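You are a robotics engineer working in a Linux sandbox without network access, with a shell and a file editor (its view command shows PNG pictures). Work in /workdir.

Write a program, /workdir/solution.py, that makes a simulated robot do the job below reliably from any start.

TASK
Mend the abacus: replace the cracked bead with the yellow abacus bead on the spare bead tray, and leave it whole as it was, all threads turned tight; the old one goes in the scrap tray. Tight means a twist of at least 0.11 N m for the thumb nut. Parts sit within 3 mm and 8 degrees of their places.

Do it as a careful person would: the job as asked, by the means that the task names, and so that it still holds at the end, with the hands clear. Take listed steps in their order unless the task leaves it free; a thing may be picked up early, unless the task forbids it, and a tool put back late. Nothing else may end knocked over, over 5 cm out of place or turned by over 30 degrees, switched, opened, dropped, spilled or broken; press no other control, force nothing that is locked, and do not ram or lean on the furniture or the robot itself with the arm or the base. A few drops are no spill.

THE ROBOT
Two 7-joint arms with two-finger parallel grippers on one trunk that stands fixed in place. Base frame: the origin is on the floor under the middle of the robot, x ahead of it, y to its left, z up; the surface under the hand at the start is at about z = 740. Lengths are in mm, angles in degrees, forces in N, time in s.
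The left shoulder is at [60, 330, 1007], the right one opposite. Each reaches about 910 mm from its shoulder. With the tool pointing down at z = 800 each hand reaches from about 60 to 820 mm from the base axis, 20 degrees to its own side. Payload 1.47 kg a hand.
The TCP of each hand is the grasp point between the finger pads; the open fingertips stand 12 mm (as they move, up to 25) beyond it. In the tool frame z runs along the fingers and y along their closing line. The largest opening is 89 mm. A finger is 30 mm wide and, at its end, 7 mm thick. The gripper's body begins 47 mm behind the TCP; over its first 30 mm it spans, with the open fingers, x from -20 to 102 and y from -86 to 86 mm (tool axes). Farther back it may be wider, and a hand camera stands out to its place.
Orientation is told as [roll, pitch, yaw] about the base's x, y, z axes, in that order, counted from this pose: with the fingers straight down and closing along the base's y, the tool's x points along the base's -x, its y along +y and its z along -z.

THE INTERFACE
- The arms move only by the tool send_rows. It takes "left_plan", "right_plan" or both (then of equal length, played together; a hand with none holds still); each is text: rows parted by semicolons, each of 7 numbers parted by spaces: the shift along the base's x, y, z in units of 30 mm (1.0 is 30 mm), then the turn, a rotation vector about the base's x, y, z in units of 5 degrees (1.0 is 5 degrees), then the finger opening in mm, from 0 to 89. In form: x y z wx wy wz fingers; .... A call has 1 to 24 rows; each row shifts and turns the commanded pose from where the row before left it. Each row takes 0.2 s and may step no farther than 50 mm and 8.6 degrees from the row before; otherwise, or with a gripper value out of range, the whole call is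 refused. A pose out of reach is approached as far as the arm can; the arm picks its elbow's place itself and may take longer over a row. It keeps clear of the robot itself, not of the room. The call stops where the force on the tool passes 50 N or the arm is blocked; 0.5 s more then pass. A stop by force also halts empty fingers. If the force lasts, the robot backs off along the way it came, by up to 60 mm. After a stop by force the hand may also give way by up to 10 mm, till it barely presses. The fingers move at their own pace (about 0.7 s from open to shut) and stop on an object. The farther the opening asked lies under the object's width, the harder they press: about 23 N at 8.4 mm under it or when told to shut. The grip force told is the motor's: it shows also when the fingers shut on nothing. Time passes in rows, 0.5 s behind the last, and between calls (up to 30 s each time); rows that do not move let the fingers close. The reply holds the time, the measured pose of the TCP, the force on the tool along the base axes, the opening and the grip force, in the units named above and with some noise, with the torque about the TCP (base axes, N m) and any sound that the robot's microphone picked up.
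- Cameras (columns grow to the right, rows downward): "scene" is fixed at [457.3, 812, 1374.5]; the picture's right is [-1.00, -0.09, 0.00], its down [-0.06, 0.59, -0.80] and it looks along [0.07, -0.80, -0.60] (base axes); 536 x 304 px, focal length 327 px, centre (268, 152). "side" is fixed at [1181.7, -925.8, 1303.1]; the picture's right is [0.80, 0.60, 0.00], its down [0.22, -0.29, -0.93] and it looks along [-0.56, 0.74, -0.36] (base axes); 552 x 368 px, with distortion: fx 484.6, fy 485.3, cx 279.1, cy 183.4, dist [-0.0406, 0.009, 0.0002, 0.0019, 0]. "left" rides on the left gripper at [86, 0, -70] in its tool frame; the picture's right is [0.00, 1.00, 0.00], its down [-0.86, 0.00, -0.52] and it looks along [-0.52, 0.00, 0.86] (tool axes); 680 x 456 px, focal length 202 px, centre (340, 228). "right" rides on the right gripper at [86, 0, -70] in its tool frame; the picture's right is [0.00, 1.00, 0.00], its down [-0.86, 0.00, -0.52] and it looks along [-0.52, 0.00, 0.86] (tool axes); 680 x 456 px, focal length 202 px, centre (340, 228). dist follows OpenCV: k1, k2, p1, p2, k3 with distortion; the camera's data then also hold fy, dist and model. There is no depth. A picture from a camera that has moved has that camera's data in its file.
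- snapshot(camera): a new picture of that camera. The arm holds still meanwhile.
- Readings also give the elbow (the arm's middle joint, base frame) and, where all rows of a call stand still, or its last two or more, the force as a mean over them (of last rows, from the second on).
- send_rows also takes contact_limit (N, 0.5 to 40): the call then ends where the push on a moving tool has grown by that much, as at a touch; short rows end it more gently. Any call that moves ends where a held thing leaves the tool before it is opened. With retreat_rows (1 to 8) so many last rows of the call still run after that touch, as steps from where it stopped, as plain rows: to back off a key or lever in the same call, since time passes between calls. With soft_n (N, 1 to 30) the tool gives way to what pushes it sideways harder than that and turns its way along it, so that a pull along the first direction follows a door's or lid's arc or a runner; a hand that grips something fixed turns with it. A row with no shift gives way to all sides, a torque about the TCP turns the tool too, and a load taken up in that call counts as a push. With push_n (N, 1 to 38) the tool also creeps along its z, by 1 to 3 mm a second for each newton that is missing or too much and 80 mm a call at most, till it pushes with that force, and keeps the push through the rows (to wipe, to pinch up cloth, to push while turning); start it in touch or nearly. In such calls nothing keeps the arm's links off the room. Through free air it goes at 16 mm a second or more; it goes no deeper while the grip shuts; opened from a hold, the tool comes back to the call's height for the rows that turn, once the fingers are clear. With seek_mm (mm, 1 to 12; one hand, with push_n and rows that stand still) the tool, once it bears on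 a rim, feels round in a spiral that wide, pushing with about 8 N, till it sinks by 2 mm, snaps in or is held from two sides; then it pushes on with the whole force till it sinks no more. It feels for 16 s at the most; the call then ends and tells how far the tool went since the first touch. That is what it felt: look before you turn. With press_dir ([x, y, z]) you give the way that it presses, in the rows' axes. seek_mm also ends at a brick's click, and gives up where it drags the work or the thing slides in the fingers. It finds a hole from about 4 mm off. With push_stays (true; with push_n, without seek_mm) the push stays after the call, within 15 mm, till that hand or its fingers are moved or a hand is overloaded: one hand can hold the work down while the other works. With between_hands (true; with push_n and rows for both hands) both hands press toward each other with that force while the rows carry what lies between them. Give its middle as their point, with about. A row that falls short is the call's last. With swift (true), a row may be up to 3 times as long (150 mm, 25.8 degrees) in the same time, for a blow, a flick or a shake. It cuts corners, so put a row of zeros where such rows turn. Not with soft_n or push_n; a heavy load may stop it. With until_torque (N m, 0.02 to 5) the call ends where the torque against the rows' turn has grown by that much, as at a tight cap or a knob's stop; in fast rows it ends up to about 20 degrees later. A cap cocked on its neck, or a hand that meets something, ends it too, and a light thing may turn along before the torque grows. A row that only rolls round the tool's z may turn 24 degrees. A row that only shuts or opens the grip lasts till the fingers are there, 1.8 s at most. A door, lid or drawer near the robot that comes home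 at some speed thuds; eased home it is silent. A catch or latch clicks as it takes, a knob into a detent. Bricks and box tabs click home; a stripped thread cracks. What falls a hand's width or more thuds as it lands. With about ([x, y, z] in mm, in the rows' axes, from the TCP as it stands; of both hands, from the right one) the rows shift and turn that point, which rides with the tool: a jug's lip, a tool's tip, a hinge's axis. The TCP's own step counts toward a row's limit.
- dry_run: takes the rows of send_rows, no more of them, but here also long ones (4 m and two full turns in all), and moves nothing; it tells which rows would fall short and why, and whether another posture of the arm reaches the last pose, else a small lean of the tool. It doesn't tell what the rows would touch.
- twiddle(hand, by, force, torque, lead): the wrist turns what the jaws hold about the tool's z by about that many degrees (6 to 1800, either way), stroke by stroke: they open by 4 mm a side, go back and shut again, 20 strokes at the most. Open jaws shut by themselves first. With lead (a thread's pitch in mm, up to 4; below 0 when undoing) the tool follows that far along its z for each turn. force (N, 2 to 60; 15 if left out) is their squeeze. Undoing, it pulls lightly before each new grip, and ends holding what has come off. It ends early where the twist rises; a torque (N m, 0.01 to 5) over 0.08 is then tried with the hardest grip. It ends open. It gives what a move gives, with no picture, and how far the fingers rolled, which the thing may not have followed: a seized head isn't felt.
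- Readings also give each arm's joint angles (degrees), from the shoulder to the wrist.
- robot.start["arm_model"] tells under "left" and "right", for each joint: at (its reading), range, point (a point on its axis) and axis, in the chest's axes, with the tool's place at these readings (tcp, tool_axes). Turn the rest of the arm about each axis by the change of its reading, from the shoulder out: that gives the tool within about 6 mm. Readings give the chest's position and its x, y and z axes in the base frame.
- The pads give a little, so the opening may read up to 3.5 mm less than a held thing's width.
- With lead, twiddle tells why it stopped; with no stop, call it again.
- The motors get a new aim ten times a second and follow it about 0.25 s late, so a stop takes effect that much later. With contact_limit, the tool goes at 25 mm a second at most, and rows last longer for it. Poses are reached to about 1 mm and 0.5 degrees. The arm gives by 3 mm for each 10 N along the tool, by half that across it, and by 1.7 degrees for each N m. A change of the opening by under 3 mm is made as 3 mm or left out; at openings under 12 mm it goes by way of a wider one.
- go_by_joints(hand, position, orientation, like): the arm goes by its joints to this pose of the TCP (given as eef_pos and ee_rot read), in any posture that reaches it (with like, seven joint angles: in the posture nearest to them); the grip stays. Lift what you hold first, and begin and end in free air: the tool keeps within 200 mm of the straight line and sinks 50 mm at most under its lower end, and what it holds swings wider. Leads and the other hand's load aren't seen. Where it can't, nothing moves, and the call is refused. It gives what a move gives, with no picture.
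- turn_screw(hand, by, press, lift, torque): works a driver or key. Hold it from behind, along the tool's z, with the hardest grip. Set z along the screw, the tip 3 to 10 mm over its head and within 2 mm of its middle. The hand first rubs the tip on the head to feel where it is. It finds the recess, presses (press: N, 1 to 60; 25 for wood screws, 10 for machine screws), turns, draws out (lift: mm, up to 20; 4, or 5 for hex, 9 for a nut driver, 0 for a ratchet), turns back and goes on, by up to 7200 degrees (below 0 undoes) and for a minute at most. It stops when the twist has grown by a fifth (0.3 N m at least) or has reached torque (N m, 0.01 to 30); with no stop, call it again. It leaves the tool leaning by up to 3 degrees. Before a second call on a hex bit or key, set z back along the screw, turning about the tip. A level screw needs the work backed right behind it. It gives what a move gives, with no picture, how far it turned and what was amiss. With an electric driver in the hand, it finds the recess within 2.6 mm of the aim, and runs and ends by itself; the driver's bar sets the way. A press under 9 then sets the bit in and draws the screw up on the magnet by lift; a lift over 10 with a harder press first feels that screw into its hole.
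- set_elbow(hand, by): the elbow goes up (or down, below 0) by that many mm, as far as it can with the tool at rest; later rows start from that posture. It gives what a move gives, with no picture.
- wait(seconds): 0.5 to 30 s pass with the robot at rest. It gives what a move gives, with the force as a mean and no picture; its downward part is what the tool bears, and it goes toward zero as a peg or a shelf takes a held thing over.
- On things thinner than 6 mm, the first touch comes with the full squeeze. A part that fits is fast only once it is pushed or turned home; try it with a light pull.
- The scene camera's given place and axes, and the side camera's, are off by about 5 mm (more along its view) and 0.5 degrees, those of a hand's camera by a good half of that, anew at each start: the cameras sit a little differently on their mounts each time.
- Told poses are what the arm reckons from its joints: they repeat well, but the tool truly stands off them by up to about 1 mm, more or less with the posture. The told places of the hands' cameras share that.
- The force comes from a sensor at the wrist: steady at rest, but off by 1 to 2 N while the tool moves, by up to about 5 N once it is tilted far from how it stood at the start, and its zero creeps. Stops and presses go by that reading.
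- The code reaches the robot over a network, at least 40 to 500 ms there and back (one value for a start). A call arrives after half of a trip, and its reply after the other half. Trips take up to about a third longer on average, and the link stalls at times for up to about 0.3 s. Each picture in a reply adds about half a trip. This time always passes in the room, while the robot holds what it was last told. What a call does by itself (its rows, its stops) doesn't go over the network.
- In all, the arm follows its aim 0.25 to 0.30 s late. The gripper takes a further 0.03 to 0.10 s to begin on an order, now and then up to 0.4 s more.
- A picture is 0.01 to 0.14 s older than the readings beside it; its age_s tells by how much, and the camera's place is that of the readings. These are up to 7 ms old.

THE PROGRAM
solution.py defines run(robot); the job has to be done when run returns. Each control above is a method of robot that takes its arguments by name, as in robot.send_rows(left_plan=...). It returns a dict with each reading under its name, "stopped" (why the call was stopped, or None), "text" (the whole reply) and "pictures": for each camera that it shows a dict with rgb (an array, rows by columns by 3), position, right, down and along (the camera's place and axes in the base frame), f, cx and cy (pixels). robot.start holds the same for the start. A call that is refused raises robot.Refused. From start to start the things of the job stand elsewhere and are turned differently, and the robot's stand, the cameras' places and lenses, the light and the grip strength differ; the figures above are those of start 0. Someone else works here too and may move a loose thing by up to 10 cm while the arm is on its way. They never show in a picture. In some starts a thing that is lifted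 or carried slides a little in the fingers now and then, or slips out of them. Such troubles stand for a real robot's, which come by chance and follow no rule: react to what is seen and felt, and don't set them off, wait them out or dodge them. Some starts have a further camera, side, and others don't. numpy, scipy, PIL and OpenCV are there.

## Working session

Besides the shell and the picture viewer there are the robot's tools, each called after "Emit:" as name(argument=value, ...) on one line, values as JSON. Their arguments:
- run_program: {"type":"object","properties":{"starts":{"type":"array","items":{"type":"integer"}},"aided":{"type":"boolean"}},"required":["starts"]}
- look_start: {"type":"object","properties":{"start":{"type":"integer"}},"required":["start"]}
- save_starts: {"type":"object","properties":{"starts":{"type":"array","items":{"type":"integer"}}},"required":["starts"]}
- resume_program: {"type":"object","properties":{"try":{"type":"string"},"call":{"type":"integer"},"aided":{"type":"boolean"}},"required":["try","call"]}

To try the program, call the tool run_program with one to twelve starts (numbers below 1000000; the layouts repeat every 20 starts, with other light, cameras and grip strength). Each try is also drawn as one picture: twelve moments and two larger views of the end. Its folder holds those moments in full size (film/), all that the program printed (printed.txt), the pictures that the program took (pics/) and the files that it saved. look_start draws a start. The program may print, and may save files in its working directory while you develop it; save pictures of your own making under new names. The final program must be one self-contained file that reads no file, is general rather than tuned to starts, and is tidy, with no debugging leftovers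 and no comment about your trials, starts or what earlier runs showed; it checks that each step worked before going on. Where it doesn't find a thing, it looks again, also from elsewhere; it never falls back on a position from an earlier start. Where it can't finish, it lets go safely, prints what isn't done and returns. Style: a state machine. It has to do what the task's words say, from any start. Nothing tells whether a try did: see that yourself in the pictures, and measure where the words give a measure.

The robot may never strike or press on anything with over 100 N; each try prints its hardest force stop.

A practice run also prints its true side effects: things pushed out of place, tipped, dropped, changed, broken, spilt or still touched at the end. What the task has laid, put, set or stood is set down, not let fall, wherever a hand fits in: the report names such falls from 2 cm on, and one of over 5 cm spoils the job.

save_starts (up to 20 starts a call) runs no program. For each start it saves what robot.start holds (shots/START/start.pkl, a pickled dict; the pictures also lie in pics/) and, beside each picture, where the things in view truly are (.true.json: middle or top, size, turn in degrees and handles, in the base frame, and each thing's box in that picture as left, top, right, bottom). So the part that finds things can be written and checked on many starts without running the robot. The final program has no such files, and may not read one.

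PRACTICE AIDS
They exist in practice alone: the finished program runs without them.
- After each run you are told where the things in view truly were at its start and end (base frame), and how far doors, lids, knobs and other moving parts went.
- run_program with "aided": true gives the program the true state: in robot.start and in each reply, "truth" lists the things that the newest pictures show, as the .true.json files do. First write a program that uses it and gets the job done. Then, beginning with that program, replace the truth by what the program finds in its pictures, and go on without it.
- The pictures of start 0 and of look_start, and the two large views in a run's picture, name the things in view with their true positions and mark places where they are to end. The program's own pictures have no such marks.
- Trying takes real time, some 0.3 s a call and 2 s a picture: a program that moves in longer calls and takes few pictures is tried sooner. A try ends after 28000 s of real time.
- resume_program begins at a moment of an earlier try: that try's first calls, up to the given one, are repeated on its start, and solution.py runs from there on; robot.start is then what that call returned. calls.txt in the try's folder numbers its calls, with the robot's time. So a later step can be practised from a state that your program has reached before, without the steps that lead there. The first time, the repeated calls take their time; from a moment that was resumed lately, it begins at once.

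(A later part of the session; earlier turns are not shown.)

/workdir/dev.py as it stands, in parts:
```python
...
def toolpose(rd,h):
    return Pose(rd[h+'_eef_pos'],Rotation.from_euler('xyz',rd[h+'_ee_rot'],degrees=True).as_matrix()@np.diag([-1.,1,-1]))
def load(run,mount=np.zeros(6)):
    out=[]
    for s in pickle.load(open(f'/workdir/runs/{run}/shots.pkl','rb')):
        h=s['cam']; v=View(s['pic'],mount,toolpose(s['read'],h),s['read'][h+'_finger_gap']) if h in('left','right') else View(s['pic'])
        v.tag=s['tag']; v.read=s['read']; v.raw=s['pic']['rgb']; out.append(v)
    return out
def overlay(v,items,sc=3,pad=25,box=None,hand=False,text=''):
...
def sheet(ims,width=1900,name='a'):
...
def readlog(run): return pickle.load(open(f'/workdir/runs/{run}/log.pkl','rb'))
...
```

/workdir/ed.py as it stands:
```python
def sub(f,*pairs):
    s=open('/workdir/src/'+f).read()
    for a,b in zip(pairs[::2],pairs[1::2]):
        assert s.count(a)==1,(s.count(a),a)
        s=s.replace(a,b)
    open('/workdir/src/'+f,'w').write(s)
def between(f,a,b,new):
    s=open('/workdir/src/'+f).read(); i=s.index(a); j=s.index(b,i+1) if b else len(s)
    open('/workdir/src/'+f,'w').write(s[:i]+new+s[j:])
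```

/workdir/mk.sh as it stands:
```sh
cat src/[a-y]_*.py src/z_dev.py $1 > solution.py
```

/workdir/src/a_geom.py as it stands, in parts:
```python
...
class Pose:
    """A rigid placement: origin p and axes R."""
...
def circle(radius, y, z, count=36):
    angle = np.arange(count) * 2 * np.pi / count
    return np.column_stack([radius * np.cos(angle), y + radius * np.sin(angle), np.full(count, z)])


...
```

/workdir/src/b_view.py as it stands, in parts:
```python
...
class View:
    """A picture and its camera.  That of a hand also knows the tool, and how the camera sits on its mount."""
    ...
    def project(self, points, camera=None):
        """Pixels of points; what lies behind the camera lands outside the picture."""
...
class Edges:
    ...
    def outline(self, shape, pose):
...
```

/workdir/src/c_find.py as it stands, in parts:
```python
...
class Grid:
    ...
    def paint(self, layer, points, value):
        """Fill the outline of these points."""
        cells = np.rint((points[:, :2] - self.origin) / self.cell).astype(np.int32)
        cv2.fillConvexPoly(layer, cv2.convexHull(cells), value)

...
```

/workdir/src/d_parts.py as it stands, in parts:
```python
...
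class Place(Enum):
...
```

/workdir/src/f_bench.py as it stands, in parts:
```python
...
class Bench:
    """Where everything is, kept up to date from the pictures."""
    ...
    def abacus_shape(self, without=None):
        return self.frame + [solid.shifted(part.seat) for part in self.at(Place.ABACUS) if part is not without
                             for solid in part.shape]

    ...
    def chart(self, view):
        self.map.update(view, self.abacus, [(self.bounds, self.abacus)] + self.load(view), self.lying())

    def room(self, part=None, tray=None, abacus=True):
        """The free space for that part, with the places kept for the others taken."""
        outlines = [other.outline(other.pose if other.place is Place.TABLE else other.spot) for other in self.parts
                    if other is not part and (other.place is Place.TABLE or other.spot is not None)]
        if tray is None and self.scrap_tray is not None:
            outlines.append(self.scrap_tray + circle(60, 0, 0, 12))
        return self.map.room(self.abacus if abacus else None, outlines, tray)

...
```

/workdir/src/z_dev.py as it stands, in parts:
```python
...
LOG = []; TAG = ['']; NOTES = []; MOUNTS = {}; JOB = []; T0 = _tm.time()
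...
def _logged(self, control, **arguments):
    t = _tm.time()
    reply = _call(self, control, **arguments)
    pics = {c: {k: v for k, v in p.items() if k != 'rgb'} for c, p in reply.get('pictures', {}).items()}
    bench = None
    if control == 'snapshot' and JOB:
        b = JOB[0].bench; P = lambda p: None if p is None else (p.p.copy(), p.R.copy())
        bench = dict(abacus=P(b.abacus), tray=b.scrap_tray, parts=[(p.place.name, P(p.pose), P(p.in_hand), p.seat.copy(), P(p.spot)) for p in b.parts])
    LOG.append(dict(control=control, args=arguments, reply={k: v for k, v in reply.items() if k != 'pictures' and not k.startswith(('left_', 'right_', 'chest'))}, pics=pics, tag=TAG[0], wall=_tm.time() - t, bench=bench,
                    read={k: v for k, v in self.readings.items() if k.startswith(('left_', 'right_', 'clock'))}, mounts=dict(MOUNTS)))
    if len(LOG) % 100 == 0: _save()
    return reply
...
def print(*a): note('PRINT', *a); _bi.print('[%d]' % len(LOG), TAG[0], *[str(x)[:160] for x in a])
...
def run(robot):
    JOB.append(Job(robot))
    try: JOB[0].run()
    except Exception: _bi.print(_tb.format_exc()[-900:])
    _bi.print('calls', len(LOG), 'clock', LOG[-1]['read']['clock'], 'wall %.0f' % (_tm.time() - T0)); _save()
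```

```bash
cd /workdir && python3 - <<'E'
from ed import *
sub('z_dev.py',"    t = _tm.time()\n    reply","    t = _tm.time()\n    if len(LOG) > 1300 or t - T0 > 4200: raise RuntimeError('dev budget')\n    reply")
E
cat >> dev.py <<'E'
def bench_at(L,n):
    k=L[n-1]; b=Bench(); P=lambda t: None if t is None else Pose(*t); s=k['bench']
    b.abacus=P(s['abacus']); b.scrap_tray=s['tray']
    for p,(pl,pose,ih,seat,spot) in zip(b.parts,s['parts']):
        p.place=Place[pl]; p.pose=P(pose); p.in_hand=P(ih); p.seat=seat; p.spot=P(spot)
    return b
_VC={}
def shot(run,n):
    if run not in _VC:
        M={}
        for f in glob.glob(f'/workdir/runs/{run}/pics/*.json'):
            if f.endswith('true.json'): continue
            j=json.load(open(f)); M.setdefault((tuple(np.round(j['position'],1)),j.get('age_s')),[]).append(f[:-4]+'png')
        _VC[run]=(readlog(run),M)
    L,M=_VC[run]; k=L[n-1]
    (c,p),=k['pics'].items(); rgb=cv2.imread(sorted(M[(tuple(np.round(p['position'],1)),p.get('age_s'))])[0])[...,::-1]; p={**p,'rgb':rgb}
    v=View(p,k['mounts'].get(c,np.zeros(6)),toolpose(k['read'],c),k['read'][c+'_finger_gap']) if c in('left','right') else View(p)
    v.raw=rgb; v.tag=f"{run[-2:]}/{n} {k['tag']}"; v.read=k['read']; v.n=n; v.truth=k['reply'].get('truth')
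    return v,bench_at(L,n)
def snaps(run,a=0,b=10**9):
    if run not in _VC: shot(run,next(i+1 for i,k in enumerate(readlog(run)) if k['control']=='snapshot'))
    return [i+1 for i,k in enumerate(_VC[run][0]) if k['control']=='snapshot' and a<=i+1<=b]
def show(run,ns,sc=1,name='a',marks=True,box=(0,0,680,456),width=2100):
    ims=[]
    for n in ns:
        v,b=shot(run,n); it=[]
        if marks and v.tool is not None and b.abacus is not None: it=[(b.abacus_shape(),b.abacus,b.load(v))]+b.load(v)
        ims.append(overlay(v,it,sc,box=box,hand=marks and v.tool is not None))
    sheet(ims,width,name)
E
python3 - <<'E'
from dev import *
show('011_start40',[87,89,94,195,297,305],sc=1)
E
```

```text
(no output)
```

View /workdir/v/a.png

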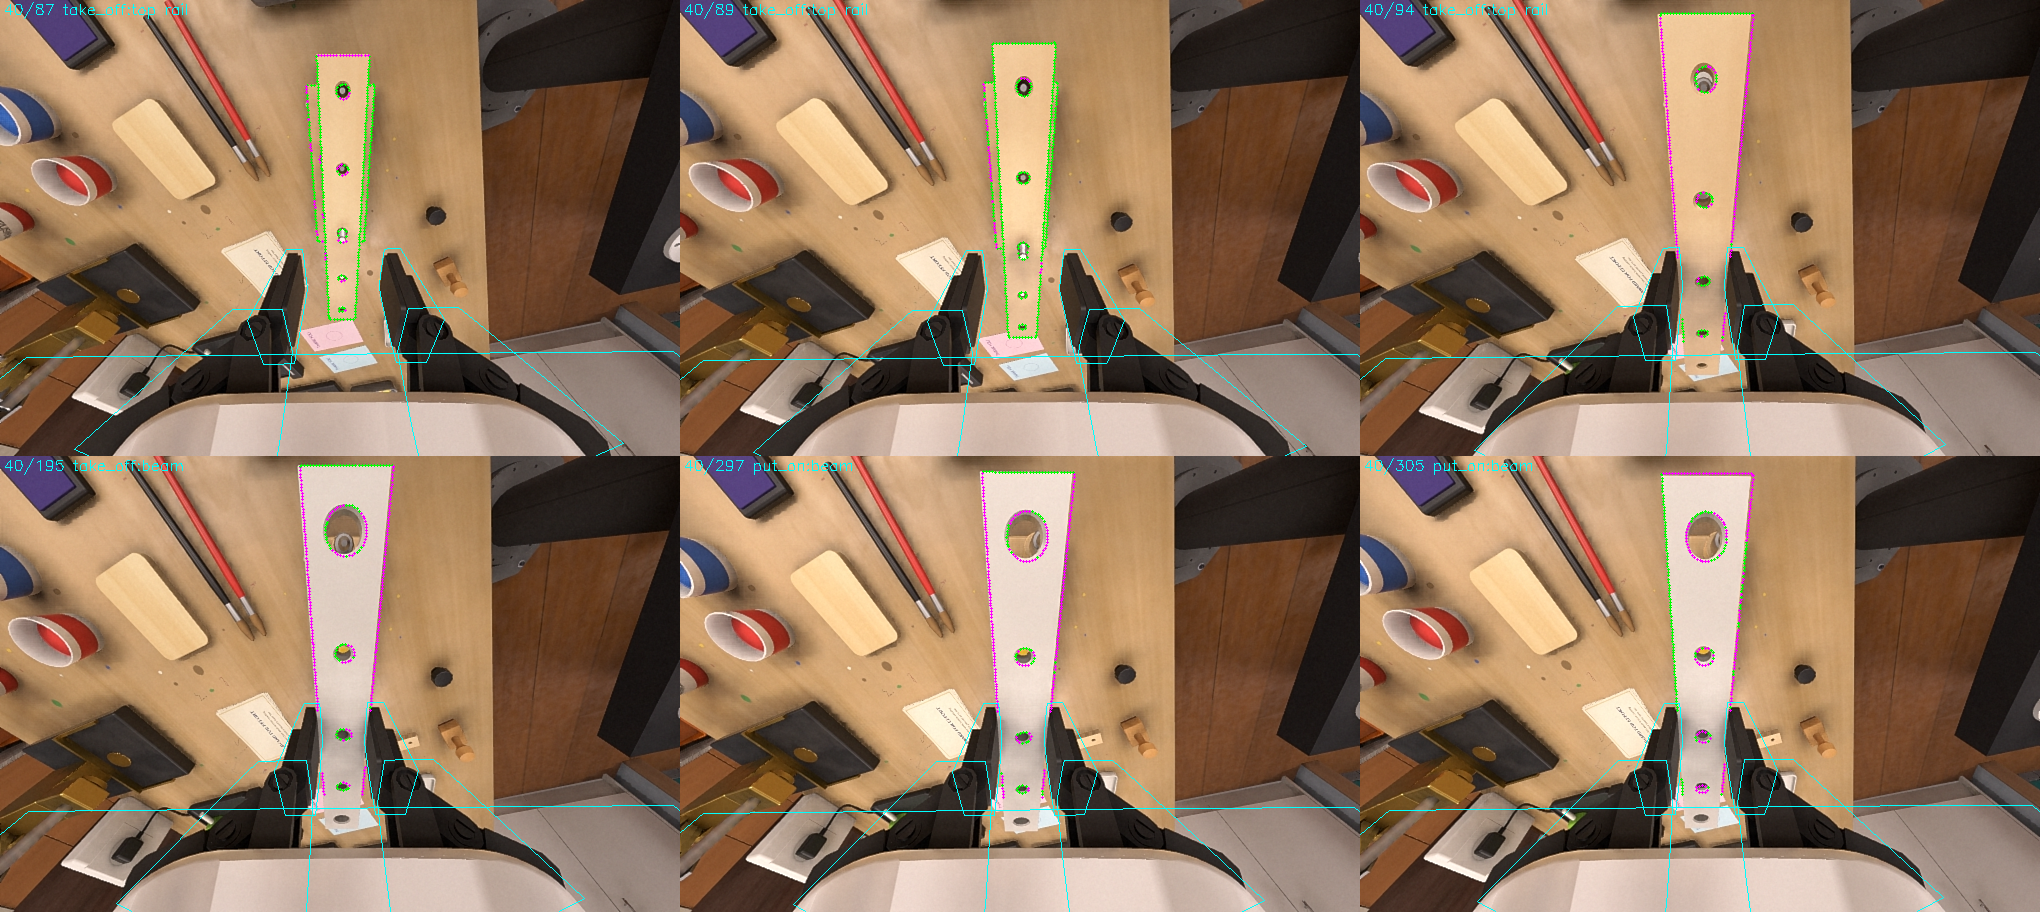

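```bash
cd /workdir && sed -n '/== take_off:cracked/,$p' runs/011_start50/notes.txt | head -70 | cut -c1-170; echo; grep -n -A22 '== take_off:third' runs/011_start42/notes.txt | cut -c1-170; echo; grep -A14 '== take_off:beam' runs/011_start53/notes.txt | cut -c1-170;  grep -B8 -A6 'does not lie' runs/011_start53/notes.txt | cut -c1-170
```

```text
[209 352s] == take_off:cracked bead left wall 871
[214 360s]    measure_abacus True [492.   -8.2 739.7] -11.5 s0.88
[216 366s]    feel False to [487.5  -7.3 893.8] at [487.   -7.3 893.5] F[-1.1 -0.2  1.1]
[217 366s]    measure_abacus True [491.8  -8.2 739. ] -11.5 s0.90
[219 370s]    feel False to [487.2  -7.2 848.1] at [487.4  -7.2 848.4] F[-1.1  0.   1.1]
[222 378s]    feel False to [487.2  -7.2 959.8] at [486.5  -6.7 959.8] F[-1.3 -0.4  0.7]
[223 378s]    measure_held True [-14.    0.4  27.5] [-0.  -0.1 -0.2] s0.42
[223 378s]    measure_abacus True [491.8  -7.8 739.7] -11.5 s0.88
[223 378s] == park:cracked bead left wall 915
[226 382s]    measure_held True [-13.9   0.2  27.9] [ 0.  -0.1 -0.2] s0.66
[229 386s]    measure_held True [-14.2   0.6  27.9] [ 0.  -0.1 -0.2] s0.71
[230 388s]    feel False to [717.1 -13.5 777.8] at [717.  -13.6 778.2] F[-1.8  0.6  0.4]
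[231 390s]    feel True to [717.1 -13.5 763.8] at [717.1 -13.4 769.7] F[-1.9  0.9  1. ]
[233 394s]    feel False to [717.1 -13.5 791.7] at [717.4 -13.8 792.1] F[-2.   0.6  0.4]
[234 395s] == pick_up:cracked bead left wall 936
[237 398s]    refine cracked bead [719.1 -19.8 738.7] 0.0 s0.86
[240 402s]    refine cracked bead [718.3 -17.7 738.7] -180.0 s0.84
[242 406s]    feel False to [717.1 -13.2 769.8] at [717.4 -13.2 769.5] F[-2.1  0.8  0.7]
[243 406s]    refine cracked bead [717.9 -17.9 738.8] -180.0 s0.77
[246 410s]    measure_held True [-13.4  -0.1  28. ] [ 0.1 -0.1 -0. ] s0.67
[246 410s] == park:cracked bead left wall 950
[249 414s]    measure_held True [-13.4   0.3  28.1] [ 0.1 -0.1 -0. ] s0.66
[252 418s]    measure_held True [-13.4   0.3  27.9] [ 0.1 -0.1 -0. ] s0.69
[253 421s]    feel False to [716.9 -12.9 777.6] at [717.3 -13.1 778.1] F[-1.7  0.7  0.6]
[254 423s]    feel True to [716.9 -12.9 763.6] at [717.4 -13.  769.6] F[-1.4  0.7  1.1]
[256 426s]    feel False to [716.9 -12.9 791.6] at [717.4 -12.7 791.9] F[-1.9  1.   0.3]
[257 427s] == pick_up:cracked bead left wall 971
[260 430s]    refine cracked bead [719.  -19.2 739.1] 0.0 s0.91
[263 436s]    refine cracked bead [718.9 -18.  739.1] -180.0 s0.84
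[265 439s]    feel False to [717.7 -13.6 770.2] at [718.2 -13.2 770.3] F[-1.7  0.9  0.7]
[266 439s]    refine cracked bead [718.3 -17.7 739.2] -180.0 s0.77
[269 442s]    measure_held True [-13.6  -0.1  28. ] [0.1 0.1 0.1] s0.70
[269 442s] == park:cracked bead left wall 986
[272 446s]    measure_held True [-15.2  -0.8  26.4] [0.1 0.1 0.1] s0.65
[275 450s]    measure_held True [-13.4  -0.1  28. ] [0.1 0.1 0.1] s0.70
[276 453s]    feel False to [716.5 -15.6 777.3] at [717.1 -15.3 778.5] F[-2.   1.   0.4]
[277 455s]    feel True to [716.5 -15.6 763.3] at [717.6 -15.6 770.3] F[-1.8  1.2  0.8]
[279 458s]    feel False to [716.5 -15.6 792.3] at [717.3 -15.5 791.8] F[-1.8  0.6  0.3]
[280 460s] == pick_up:cracked bead left wall 1004
[283 464s]    refine cracked bead [719.5 -20.8 739.7] 0.0 s0.82
[286 468s]    refine cracked bead [718.9 -20.1 739.8] -180.0 s0.83
[288 473s]    feel False to [717.7 -15.6 770.9] at [718.2 -15.6 771.3] F[-1.9  0.8  0.4]
[289 473s]    refine cracked bead [719.  -20.1 739.8] -180.0 s0.76
[292 476s]    measure_held True [-14.4  -0.1  28.5] [-0.3  0.1 -0. ] s0.72
[292 476s] == park:cracked bead left wall 1020
[295 480s]    measure_held True [-14.2   0.2  29.3] [-0.3  0.1 -0. ] s0.70
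[298 484s]    measure_held True [-14.7  -0.3  28.7] [-0.3  0.1 -0. ] s0.70
[299 487s]    feel False to [716.9 -13.1 779.1] at [716.8 -13.3 778.5] F[-2.2  0.6  0.8]
[300 489s]    feel True to [716.9 -13.1 765.1] at [717.  -13.3 771.2] F[-1.7  0.4  1.1]
[302 492s]    feel False to [716.9 -13.1 793.2] at [717.1 -13.3 792.7] F[-2.2  0.6  0.2]
[303 494s] == pick_up:cracked bead left wall 1040
[306 497s]    refine cracked bead [718.5 -18.3 739.2] 0.0 s0.77
[309 502s]    refine cracked bead [718.5 -17.7 739.2] -180.0 s0.81
[311 506s]    feel False to [717.3 -13.3 770.3] at [717.7 -13.7 771.1] F[-1.8  0.9  0.6]
[312 506s]    refine cracked bead [718.1 -17.7 739.3] -180.0 s0.74
[315 509s]    measure_held True [-14.6  -0.2  27.9] [ 0.  -0.2 -0.1] s0.70
[315 509s] == park:cracked bead left wall 1054
[318 513s]    measure_held True [-14.1  -0.1  28.3] [ 0.  -0.2 -0.1] s0.72
[321 518s]    measure_held True [-14.7   0.1  28.1] [ 0.  -0.2 -0.1] s0.67
[322 521s]    feel False to [716.7 -13.5 778.3] at [716.7 -13.3 778.5] F[-2.   0.8  0.8]
[323 523s]    feel True to [716.7 -13.5 764.3] at [717.  -13.4 770.6] F[-1.9  0.9  1.1]
[325 527s]    feel False to [716.7 -13.5 792.6] at [716.6 -13.6 792.4] F[-1.7  0.9  0.5]
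[326 529s] == pick_up:cracked bead left wall 1075
[329 531s]    refine cracked bead [718.9 -18.8 739.2] 0.0 s0.86
[332 535s]    refine cracked bead [718.4 -17.2 739.2] -180.0 s0.77
[334 539s]    feel False to [717.2 -12.7 770.3] at [716.7 -12.8 770.6] F[-1.8  1.   0.8]
[335 539s]    refine cracked bead [718.2 -17.4 739.3] -180.0 s0.74
[338 542s]    measure_held True [-14.    0.   28.5] [ 0.   0.2 -0. ] s0.74
[338 542s] == park:cracked bead left wall 1088
[341 546s]    measure_held True [-14.    0.1  28.5] [ 0.   0.2 -0. ] s0.67

94:[158 278s] == take_off:third red bead left wall 787
95-[162 285s]    measure_abacus True [569.4 -97.7 739.5] -40.5 s0.91
96-[164 289s]    feel False to [ 537.  -135.7  938.5] at [ 537.6 -135.3  938.6] F[0.9 0.1 0.5]
97-[165 289s]    measure_abacus True [569.6 -97.8 739.6] -40.5 s0.91
98-[167 293s]    feel False to [ 537.1 -135.8  893.6] at [ 537.4 -135.4  893. ] F[ 0.7 -0.1  0.6]
99-[169 298s]    feel False to [ 537.1 -135.8  957.5] at [ 537.6 -135.3  957.6] F[0.7 0.2 0.3]
100-[170 298s]    measure_held True [ 0.2 -0.3 33.4] [ 0.2 -0.1 -0.1] s1.00
101-[170 298s]    measure_abacus True [569.3 -97.9 739.6] -40.5 s0.85
102-[170 298s] == park:third red bead left wall 825
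103-[172 302s] PRINT park: the part slipped out of the fingers
104-[172 302s] == recover:third red bead left wall 829
105-[173 303s] == locate:third red bead left wall 830
106-[182 321s]    refine third red bead [ 973.1 -246.8  740. ] 0.0 s0.40
107-[193 340s]    measure_abacus True [571.7 -97.6 739.6] -40.6 s0.95
108-[201 355s]    sight_scrap_tray False
109-[201 355s]    sight_scrap_tray False
110-[201 355s]    sight_scrap_tray [ 611.4 -355.9  740. ]
111-[201 355s]    sight_scrap_tray False
112-[201 355s]    sight_scrap_tray False
113-[201 355s]    calibrate_camera ('right', [-0.66, -0.17, -2.35, -0.17, -0.09, -0.39], array([570.7, -96.8, 740. ]))
114-[204 363s]    sight_scrap_tray False
115-[206 366s]    sight_scrap_tray [ 613.7 -355.7  740. ]
116-[208 369s]    sight_scrap_tray [ 613.4 -349.3  740. ]

[203 320s] == take_off:beam right wall 830
[208 326s]    measure_abacus True [627.5 -67.1 739.9] 28.6 s0.89
[210 330s]    feel False to [627.5 -67.1 925.9] at [627.3 -67.4 925.3] F[0.7 0.4 0.8]
[211 330s]    measure_abacus True [627.4 -66.9 739.8] 28.6 s0.87
[213 333s]    feel False to [627.4 -66.9 880.8] at [627.  -66.8 880.8] F[0.6 0.5 1.1]
[215 337s] PRINT take_off: the part slipped out of the fingers
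[215 337s] == recover:beam right wall 858
[217 341s]    feel False to [625.7 -67.7 962. ] at [625.8 -67.3 961.9] F[0.7 0.2 0.4]
[218 342s] == locate:beam right wall 868
[220 343s]    measure_abacus False [627.4 -66.9 739.8] 28.6 s0.47
[220 343s] PRINT locate: the abacus has moved
[220 343s] == recover:beam right wall 870
[220 343s] == find_abacus: right wall 870
[224 347s]    measure_abacus False [627.4 -66.9 739.8] 28.6 s0.53
[226 348s]    measure_abacus False [627.4 -66.9 739.8] 28.6 s0.22
[87 154s]    roll -300 False at [626.7 -66.4 949.8] hd -125 F[ 0.1  0.5 -0.1] Tz 0.01
[89 159s]    roll 300 False at [626.6 -66.2 951.6] hd 175 F[ 0.2 -0.6  0.1] Tz 0.01
[90 161s]    feel False to [626.9 -66.3 957.7] at [626.7 -66.3 959.4] F[ 0.5 -0.1 -0.4]
[91 162s]    feel False to [626.9 -66.3 963.2] at [626.7 -66.4 964.8] F[ 0.4  0.1 -0.3]
[92 162s]    measure_held True [ 0.5 -0.7 33.7] [-0.2 -0.1  0.2] s0.69
[92 162s]    measure_abacus True [626.8 -67.5 739.7] 28.6 s0.84
[92 162s] == park:thumb nut right wall 581
[95 168s]    measure_held False [ 0.5 -0.7 33.7] [-0.2 -0.1  0.2] s0.39
[95 168s] PRINT park: the thumb nut does not lie right in the fingers
[95 168s] == recover:thumb nut right wall 590
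[95 168s] == park:thumb nut right wall 590
[97 169s]    measure_held True [ 0.4  0.  33.7] [-0.2 -0.1  0.2] s0.51
[100 172s]    measure_held True [ 0.4  0.5 33.6] [-0.2 -0.1  0.2] s0.78
[101 174s]    feel False to [ 741.8 -342.1  780.7] at [ 742.1 -342.   780.8] F[ 0.4  0.1 -0.1]
[102 176s]    feel True to [ 741.8 -342.1  766.7] at [ 742.8 -342.2  774.3] F[ 0.3 -0.3  0.1]
```

```bash
cd /workdir && python3 - <<'E'
from dev import *
for s,rng in ((42,(160,175)),(53,(208,217)),(40,(219,224)),(40,(120,128))):
    L=readlog(f'011_start{s}')
    for n in range(*rng):
        k=L[n-1]; h='right' if 'right_plan' in k['args'] or k['args'].get('camera')=='right' else 'left'; r=k['read']
        print(s,n,k['control'],r['clock'],r[h+'_eef_pos'],r[h+'_finger_gap'],r[h+'_finger_force'],r[h+'_contact_force'],k['reply'].get('stopped'),[l for l in k['reply']['text'].split('\n') if 'sound' in l or 'hear' in l or 'microph' in l])
print(L[222]['reply']['text'])
E
```

```text
42 160 send_rows 284.4 [538.3, -134.4, 985.2] 51.6 0.1 [0.9, 0.1, 0.6] None []
42 161 send_rows 285.4 [537.1, -135.0, 978.0] 51.6 0.0 [1.2, -0.2, 0.4] None []
42 162 snapshot 285.4 [537.1, -135.0, 978.0] 51.6 0.0 [1.2, -0.2, 0.4] None []
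42 163 send_rows 287.0 [537.1, -135.0, 957.7] 51.6 0.0 [1.0, 0.4, 0.1] None []
42 164 send_rows 288.8 [537.6, -135.3, 938.6] 51.6 0.0 [0.9, 0.1, 0.5] None []
42 165 snapshot 288.8 [537.6, -135.3, 938.6] 51.6 0.0 [0.9, 0.1, 0.5] None []
42 166 send_rows 290.2 [537.5, -135.0, 936.0] 51.6 0.0 [1.1, 0.0, 0.4] None []
42 167 send_rows 293.0 [537.4, -135.4, 893.0] 51.6 0.0 [0.7, -0.1, 0.6] None []
42 168 send_rows 294.2 [537.4, -135.2, 893.5] 34.5 24.3 [0.3, 1.1, 0.7] None []
42 169 send_rows 298.0 [537.6, -135.3, 957.6] 33.9 24.2 [0.7, 0.2, 0.3] None []
42 170 snapshot 298.0 [537.6, -135.3, 957.6] 33.9 24.2 [0.7, 0.2, 0.3] None []
42 171 send_rows 299.6 [538.0, -135.4, 985.5] 33.9 24.8 [1.1, 0.4, 1.3] None []
42 172 send_rows 301.7 [557.0, 74.5, 985.2] 0.0 18.4 [0.9, 0.6, 0.3] stopped in row 7 (left hand): the held thing left the tool; the commanded pose is now the measured one ['heard: thud']
42 173 send_rows 303.1 [557.0, 74.1, 985.1] 51.9 0.0 [0.7, 0.3, 0.6] None ['heard: thud']
42 174 send_rows 304.5 [557.0, 74.1, 985.1] 88.8 0.1 [0.7, 0.4, 0.5] None []
53 208 snapshot 326.4 [627.7, -66.8, 977.2] 45.6 0.1 [0.4, 0.3, 0.7] None []
53 209 send_rows 327.5 [628.9, -67.4, 957.5] 45.6 0.1 [1.1, 0.4, 0.8] None []
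53 210 send_rows 329.6 [627.3, -67.4, 925.3] 45.6 0.1 [0.7, 0.4, 0.8] None []
53 211 snapshot 329.6 [627.3, -67.4, 925.3] 45.6 0.1 [0.7, 0.4, 0.8] None []
53 212 send_rows 330.7 [627.4, -67.4, 923.4] 45.6 0.0 [0.6, 0.5, 0.7] None []
53 213 send_rows 333.3 [627.0, -66.8, 880.8] 45.6 0.0 [0.6, 0.5, 1.1] None []
53 214 send_rows 334.6 [626.9, -66.6, 880.7] 27.9 28.3 [0.7, 0.1, 0.5] None []
53 215 send_rows 337.3 [626.0, -67.3, 929.4] 6.0 28.0 [1.1, 0.3, 0.6] stopped in row 12 (right hand): the held thing left the tool; the commanded pose is now the measured one []
53 216 send_rows 338.7 [625.7, -67.7, 929.3] 46.0 0.0 [0.5, 0.2, 0.2] None []
40 219 snapshot 348.5 [628.8, -12.2, 892.7] 41.6 0.0 [0.1, -0.3, 0.1] None []
40 220 send_rows 349.8 [628.7, -12.3, 891.5] 41.6 0.0 [0.1, -0.4, 0.5] None []
40 221 send_rows 352.4 [629.0, -12.4, 847.7] 41.6 0.0 [0.2, -0.3, 0.6] None []
40 222 send_rows 353.9 [629.1, -12.4, 847.9] 36.0 28.3 [0.5, -0.3, 0.4] None []
40 223 send_rows 357.3 [628.6, -12.3, 901.0] 5.9 27.4 [0.7, -0.7, -2.2] stopped in row 13 (left hand): the held thing left the tool; the commanded pose is now the measured one []
40 120 send_rows 194.5 [652.4, 32.3, 893.1] 51.5 0.0 [-0.1, -0.2, 0.5] None []
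40 121 send_rows 195.7 [652.0, 32.3, 893.0] 34.0 27.4 [-0.6, 0.4, 0.3] None []
40 122 send_rows 199.2 [652.3, 32.8, 955.7] 34.0 28.2 [0.1, -0.1, 0.2] None []
40 123 snapshot 199.2 [652.3, 32.8, 955.7] 34.0 28.2 [0.1, -0.1, 0.2] None []
40 124 send_rows 200.5 [651.5, 32.2, 984.0] 34.0 28.1 [0.0, -0.3, 0.0] None []
40 125 send_rows 204.9 [496.9, 632.0, 983.9] 34.0 27.6 [0.1, 0.2, 0.0] None []
40 126 snapshot 204.9 [496.9, 632.0, 983.9] 34.0 27.6 [0.1, 0.2, 0.0] None []
40 127 send_rows 206.5 [497.1, 631.4, 1069.6] 34.0 27.3 [0.0, 0.3, 0.4] None []
clock: 357.3
left_eef_pos: [628.6, -12.3, 901.0]
left_ee_rot: [0.0, 34.7, 158.0]
left_contact_force: [0.7, -0.7, -2.2]
left_wrist_torque: [0.09, 0.05, 0.03]
left_finger_gap: 5.9
left_finger_force: 27.4
left_joint angles: [21.5, 24.6, 9.0, 109.7, -33.7, 13.5, 37.1]
left_elbow: [214.1, 260.1, 1252.0]
right_eef_pos: [389.6, -499.5, 1070.5]
right_ee_rot: [0.1, -0.1, -67.3]
right_contact_force: [-0.5, 0.0, 0.3]
right_wrist_torque: [-0.01, -0.07, 0.0]
right_finger_gap: 88.8
right_finger_force: 0.1
right_joint angles: [32.1, -33.0, -44.5, 119.8, -22.6, 85.3, -118.2]
right_elbow: [-28.9, -428.9, 1273.0]
left joints allow a turn about the tool's z of: [230.0, -210.0]
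chest position: [-0.0, 0.0, 1007.0]
chest axes: [[1.0, 0.0, -0.0001], [0.0, 1.0, 0.0], [0.0001, 0.0, 1.0]]
stopped in row 13 (left hand): the held thing left the tool; the commanded pose is now the measured one
```

```bash
cd /workdir && cat > held.py <<'E'
import sys,re,glob
for d in sorted(glob.glob(f'runs/{sys.argv[1]}*')):
    print(d); cur=''; out=[]; n=0
    for l in open(d+'/notes.txt'):
        m=re.match(r'\[(\d+) (\d+)s\] +(.*)',l)
        if not m: continue
        t=m.group(3)
        if t.startswith('==') and any(k in t for k in('take_off','pick_up','unscrew')):
            if out: print('  ',cur,' '.join(out)[:230]); n+=1
            if n>16: break
            cur=m.group(1)+' '+t[3:].split(' wall')[0].replace(' red bead','').replace('take_off','off').replace('pick_up','up'); out=[]
        if t.startswith('measure_held'):
            v=[float(x) for x in re.findall(r'-?\d+\.\d*',t)]
            out.append('(%.0f %.0f%s%s)'%(v[0],v[2],' r%.0f'%v[3] if abs(v[3])>1.5 else '',' s%.1f'%v[-1] if v[-1]<.65 else ''))
        if 'slipped' in t: out.append('SLIP')
    print('  ',cur,' '.join(out)[:230])
E
python3 held.py 011
```

```text
runs/011_start40
   23 unscrew:thumb nut left (-0 32) (0 32) (1 32)
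   82 off:top rail left (-0 27) (0 29) (-0 30)
   110 off:first left (0 27) (0 22) (0 23)
   136 off:second left (0 27) (0 27) (0 28)
   159 off:third left (-0 27) (0 27) (0 27)
   182 off:beam left (1 27) (1 29) (0 31)
   211 off:cracked bead left SLIP
   228 off:cracked bead left (-14 27 s0.5) (-13 27) (-14 27 s0.6)
   253 up:spare bead left (-15 28) (-15 28) (-15 28)
   281 up:beam left (-1 27) (-1 26) (-1 28) (-1 29) (-1 29) (-1 29) (-1 28) (-1 29)
runs/011_start41
   23 unscrew:thumb nut left (1 32 s0.6) (3 30) (3 33)
   83 off:top rail left (-0 27) (-1 27) (-0 27)
   111 off:first left (0 28) (0 28) (1 28)
   135 off:second left (-0 28) (1 28) (1 28)
   158 off:third left (-0 28) (1 22) (1 23)
   181 off:beam left (0 27) (0 27) (1 27)
   210 off:cracked bead left (-13 27 s0.5) (-14 27) (-13 27)
   259 up:spare bead right (-14 30) (-14 30) (-14 29)
   290 up:beam left (1 27) (-0 28) (-0 27) (-0 28) (-0 27) (-0 28) (-0 28) (0 28) (0 27) (-0 28) (0 27)
runs/011_start42
   23 unscrew:thumb nut left (-1 31) (0 32) (0 32)
   81 off:top rail left (0 27) (-0 29) (-1 31)
   111 off:first left (-0 28) (-0 29) (0 28)
   135 off:second left (-0 27) (0 27) (-0 28)
   158 off:third left (0 33) SLIP
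runs/011_start43
    
runs/011_start44
   23 unscrew:thumb nut left (2 32) (1 32) (1 32)
   80 off:top rail left (0 27) (1 26) (0 27)
   108 off:first left (-0 28) (-1 27) (-1 28)
   132 off:second left (-0 28) (-1 28) (-0 28)
   155 off:third left (0 28) (0 27) (0 27)
   179 off:beam left (0 26) (-0 27) (-0 26)
   208 off:cracked bead left (-14 27 s0.5) (-14 27) (-15 28)
   236 up:spare bead left (-15 28) (-15 28) (-15 28)
   275 up:beam left (-0 27) (0 27) (1 27) (0 27) (0 27) (1 27) (0 27) (1 27) (1 27) (0 27) (0 27) (-0 27) (-0 27)
runs/011_start46
   25 unscrew:thumb nut left (0 32) (-0 32) (-0 32)
   84 off:top rail left (-0 27) (-0 28) (-0 28)
   112 off:first left (0 28) (-0 28) (-0 28)
   136 off:second left (-0 28) (-1 30) (-1 29)
   159 off:third left (-1 28) (0 25) (0 25)
   182 off:beam left (-0 27) (1 26) (-0 27)
   211 off:cracked bead left (-14 29 s0.5) (-14 29 s0.4) (-14 29)
   239 up:spare bead left (-15 28) (-15 28) (-15 28)
   266 up:beam left (-0 27) (-1 28) (-1 27) (-0 28) (-0 27) (-1 30) (-1 29) (-1 30) (-1 30) (-1 29) (-1 30) (-1 32) (-1 32)
runs/011_start47
   24 unscrew:thumb nut left (2 32) (1 32) (1 31)
   84 off:top rail left (-0 27) (-0 27) (-1 28)
   112 off:first left (0 28) (0 27) (0 28)
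   136 off:second left (-1 28) (-0 28) (-1 27)
   159 off:third left (0 28) (-0 28) (-0 28)
   182 off:beam left (-0 26) (-2 27) (-1 27)
   211 off:cracked bead left (-14 28 s0.5) (-13 28) (-13 28)
   239 up:spare bead left (-14 28) (-14 28) (-14 28)
   268 up:beam left (-0 26) (0 28) (0 27) (0 28) (0 26) (-0 28) (-0 27) (-0 27) (0 27) (-0 27) (0 26)
runs/011_start50
   24 unscrew:thumb nut left (-0 32) (1 33 s0.5) (0 33)
   82 off:top rail left (-1 27) (-1 26) (-2 26)
   110 off:first left (-1 29) (-1 29) (-1 29)
   134 off:second left (-0 28) (0 26) (-1 28)
   157 off:third left (0 28) (-1 28) (-0 29)
   180 off:beam left (1 27) (-0 27) (-1 28)
   209 off:cracked bead left (-14 28 s0.4) (-14 28) (-14 28)
   234 up:cracked bead left (-13 28) (-13 28) (-13 28)
   257 up:cracked bead left (-14 28) (-15 26) (-13 28)
   280 up:cracked bead left (-14 28) (-14 29) (-15 29)
   303 up:cracked bead left (-15 28) (-14 28) (-15 28)
   326 up:cracked bead left (-14 28) (-14 28) (-14 28)
   349 up:cracked bead left (-13 27) (-13 28) (-13 28)
   372 up:cracked bead left (-14 28) (-14 28 s0.6) (-14 28)
   395 up:cracked bead left (-14 28) (-14 28) (-14 27)
   418 up:cracked bead left (-14 27) (-15 27) (-14 27)
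   441 up:cracked bead left (-14 29) (-14 29) (-15 28)
   441 up:cracked bead left (-14 29) (-14 29) (-15 28)
runs/011_start53
   24 unscrew:thumb nut left (0 34) (0 34 s0.4) (0 34 s0.5) (0 34)
   105 off:top rail right (1 26) (0 27) (-0 28)
   133 off:first right (1 28) (3 28) (3 29)
   157 off:second right (1 27) (1 26) (1 26)
   180 off:third right (0 28) (-0 28) (-0 29)
   203 off:beam right SLIP
runs/011_start54
   24 unscrew:thumb nut left (1 32) (1 32) (2 32)
   84 off:top rail left (0 27) (-0 27) (-0 27)
```

View /workdir/runs/011_start42/film.png

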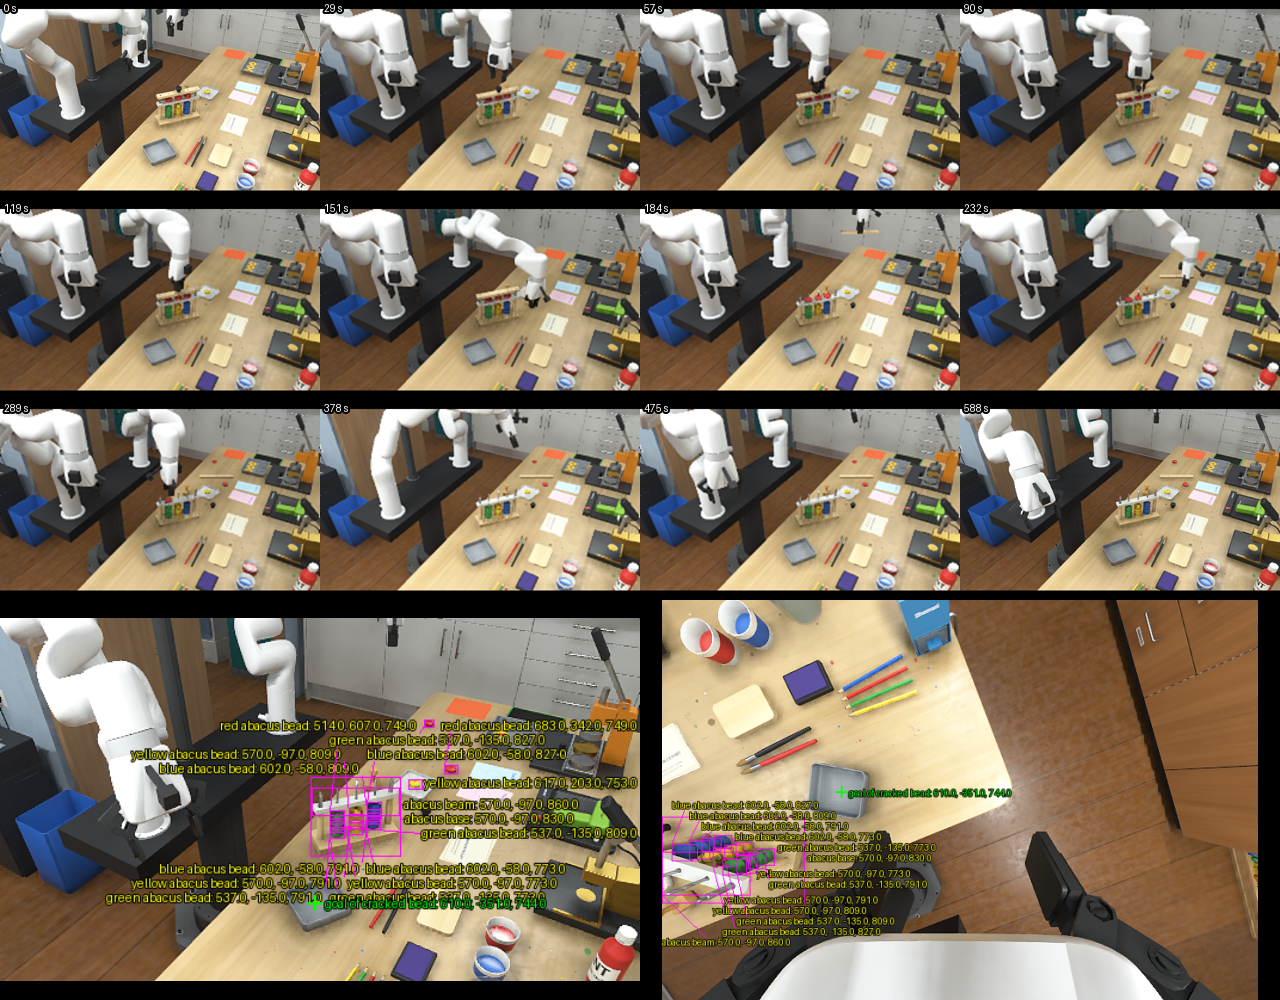

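```bash
cd /workdir && rm -f $(ls runs/011_start50/pics/* | awk -F/ '{split($NF,a,"_"); if (a[1]+0>120) print}') && python3 - <<'E'
import pickle
L=pickle.load(open('/workdir/runs/011_start50/log.pkl','rb'))[:300]; pickle.dump(L,open('/workdir/runs/011_start50/log.pkl','wb'))
E
cat >> dev.py <<'E'
def mapim(b,sc=1.5,extra=()):
    Rm=b.room(); im=np.dstack([255-b.map.height*3]*3).astype('u1'); im[Rm.to_edge==0]=im[Rm.to_edge==0]//2+np.array([0,0,90],'u1'); im[Rm.to_things[198]==0]=(255,0,0)
    for p in b.parts:
        if p.spot is not None: b.map.grid.paint(im,p.outline(p.spot),(0,150,0))
    if b.scrap_tray is not None: b.map.grid.paint(im,b.scrap_tray+circle(8,0,0),(255,0,255))
    for pts in extra: b.map.grid.paint(im,pts,(255,150,0))
    return cv2.resize(np.ascontiguousarray(im.swapaxes(0,1)[::-1,::-1][20:200]),None,fx=sc,fy=sc)
def surveyed(run,upto=26):
    ns=snaps(run,0,upto); vb=[shot(run,n) for n in ns]; b=vb[-1][1]
    for v,bb in vb[1:]:
        if v.tag.split()[1].startswith('survey'):
            v.mount=vb[-1][0].mount; b.chart(v)
    return b,[v for v,_ in vb]
E
python3 - <<'E'
from dev import *
ims=[]
for s in (43,50):
    b,V=surveyed(f'011_start{s}'); ims+= [mapim(b,1.55)]+[V[i].raw for i in (1,6)]
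show('011_start53',[220,224],name='b'); A=cv2.imread('v/b.png')[...,::-1]
show('011_start54',[100],name='b'); B=cv2.imread('v/b.png')[...,::-1]
sheet(ims+[A,B],2100)
E
grep -A12 '== take_off:top' runs/011_start54/notes.txt | tail -3;  grep -A8 -m1 '== find_abacus:top' runs/011_start54/notes.txt
```

```text
[98 155s] == find_abacus:top rail left wall 562
[102 156s]    measure_abacus False [ 405.5 -130.4  739.3] 39.9 s0.00
[104 158s]    measure_abacus False [ 405.5 -130.4  739.3] 39.9 s0.00
[98 155s] == find_abacus:top rail left wall 562
[102 156s]    measure_abacus False [ 405.5 -130.4  739.3] 39.9 s0.00
[104 158s]    measure_abacus False [ 405.5 -130.4  739.3] 39.9 s0.00
[109 161s]    measure_abacus False [ 405.5 -130.4  739.3] 39.9 s0.00
[111 162s]    measure_abacus False [ 405.5 -130.4  739.3] 39.9 s0.00
[116 167s]    measure_abacus False [ 405.5 -130.4  739.3] 39.9 s0.00
[118 168s]    measure_abacus False [ 405.5 -130.4  739.3] 39.9 s0.00
[123 176s]    measure_abacus False [ 405.5 -130.4  739.3] 39.9 s0.00
[125 177s]    measure_abacus False [ 405.5 -130.4  739.3] 39.9 s0.00
```

View /workdir/v/a.png

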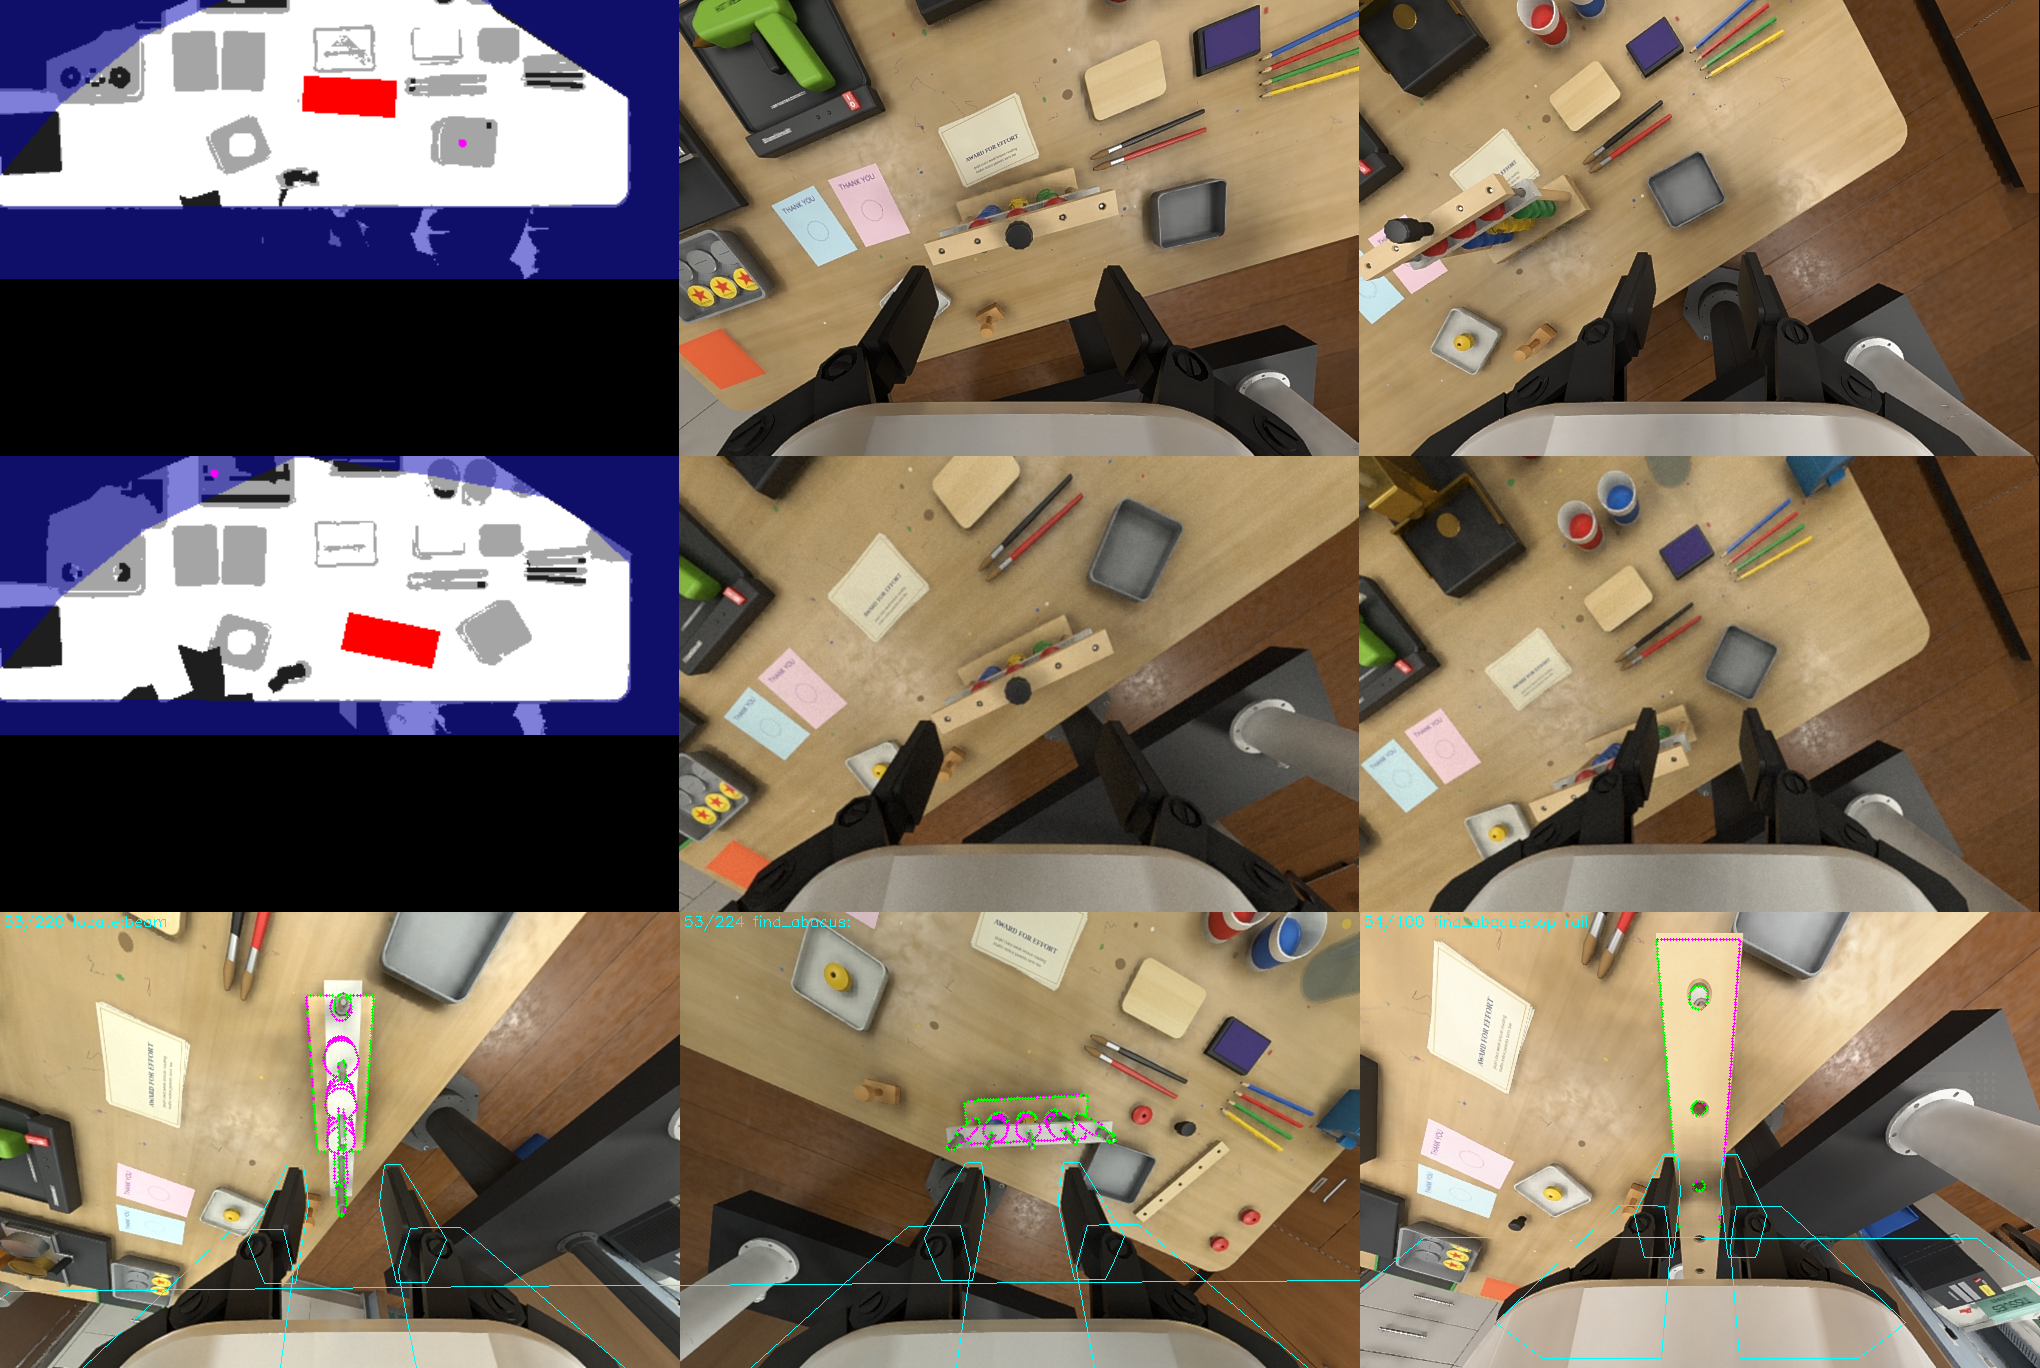

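```bash
cd /workdir && python3 - <<'E'
from dev import *
v,b=shot('011_start40',snaps('011_start40',250,254)[0])
print([t for t in v.truth if 'tray' in t['name']])
ims=[]
for s,a in ((40,240),(44,225),(46,228),(47,226)):
    for n in snaps(f'011_start{s}',a,a+14):
        v,b=shot(f'011_start{s}',n)
        if 'scrap' not in v.tag: continue
        t=[t for t in v.truth if t['name']=='scrap tray']
        if not t: continue
        c=np.array(t[0]['centre']); px=v.project(c); 
        ims.append(overlay(v,[],2,box=(max(0,px[0]-120),max(0,px[1]-110),px[0]+120,px[1]+110)))
sheet(ims[:8],2000)
E
```

```text
[]Traceback (most recent call last):
  File "<stdin>", line 13, in <module>
  File "/workdir/dev.py", line 34, in sheet
    H=[max(i.shape[0] for i in r) for r in rows]; W=np.zeros((sum(H),max(sum(i.shape[1] for i in r) for r in rows),3),'u1'); y=0
       ~~~^^^^^^^^^^^^^^^^^^^^^^^
ValueError: max() iterable argument is empty
```

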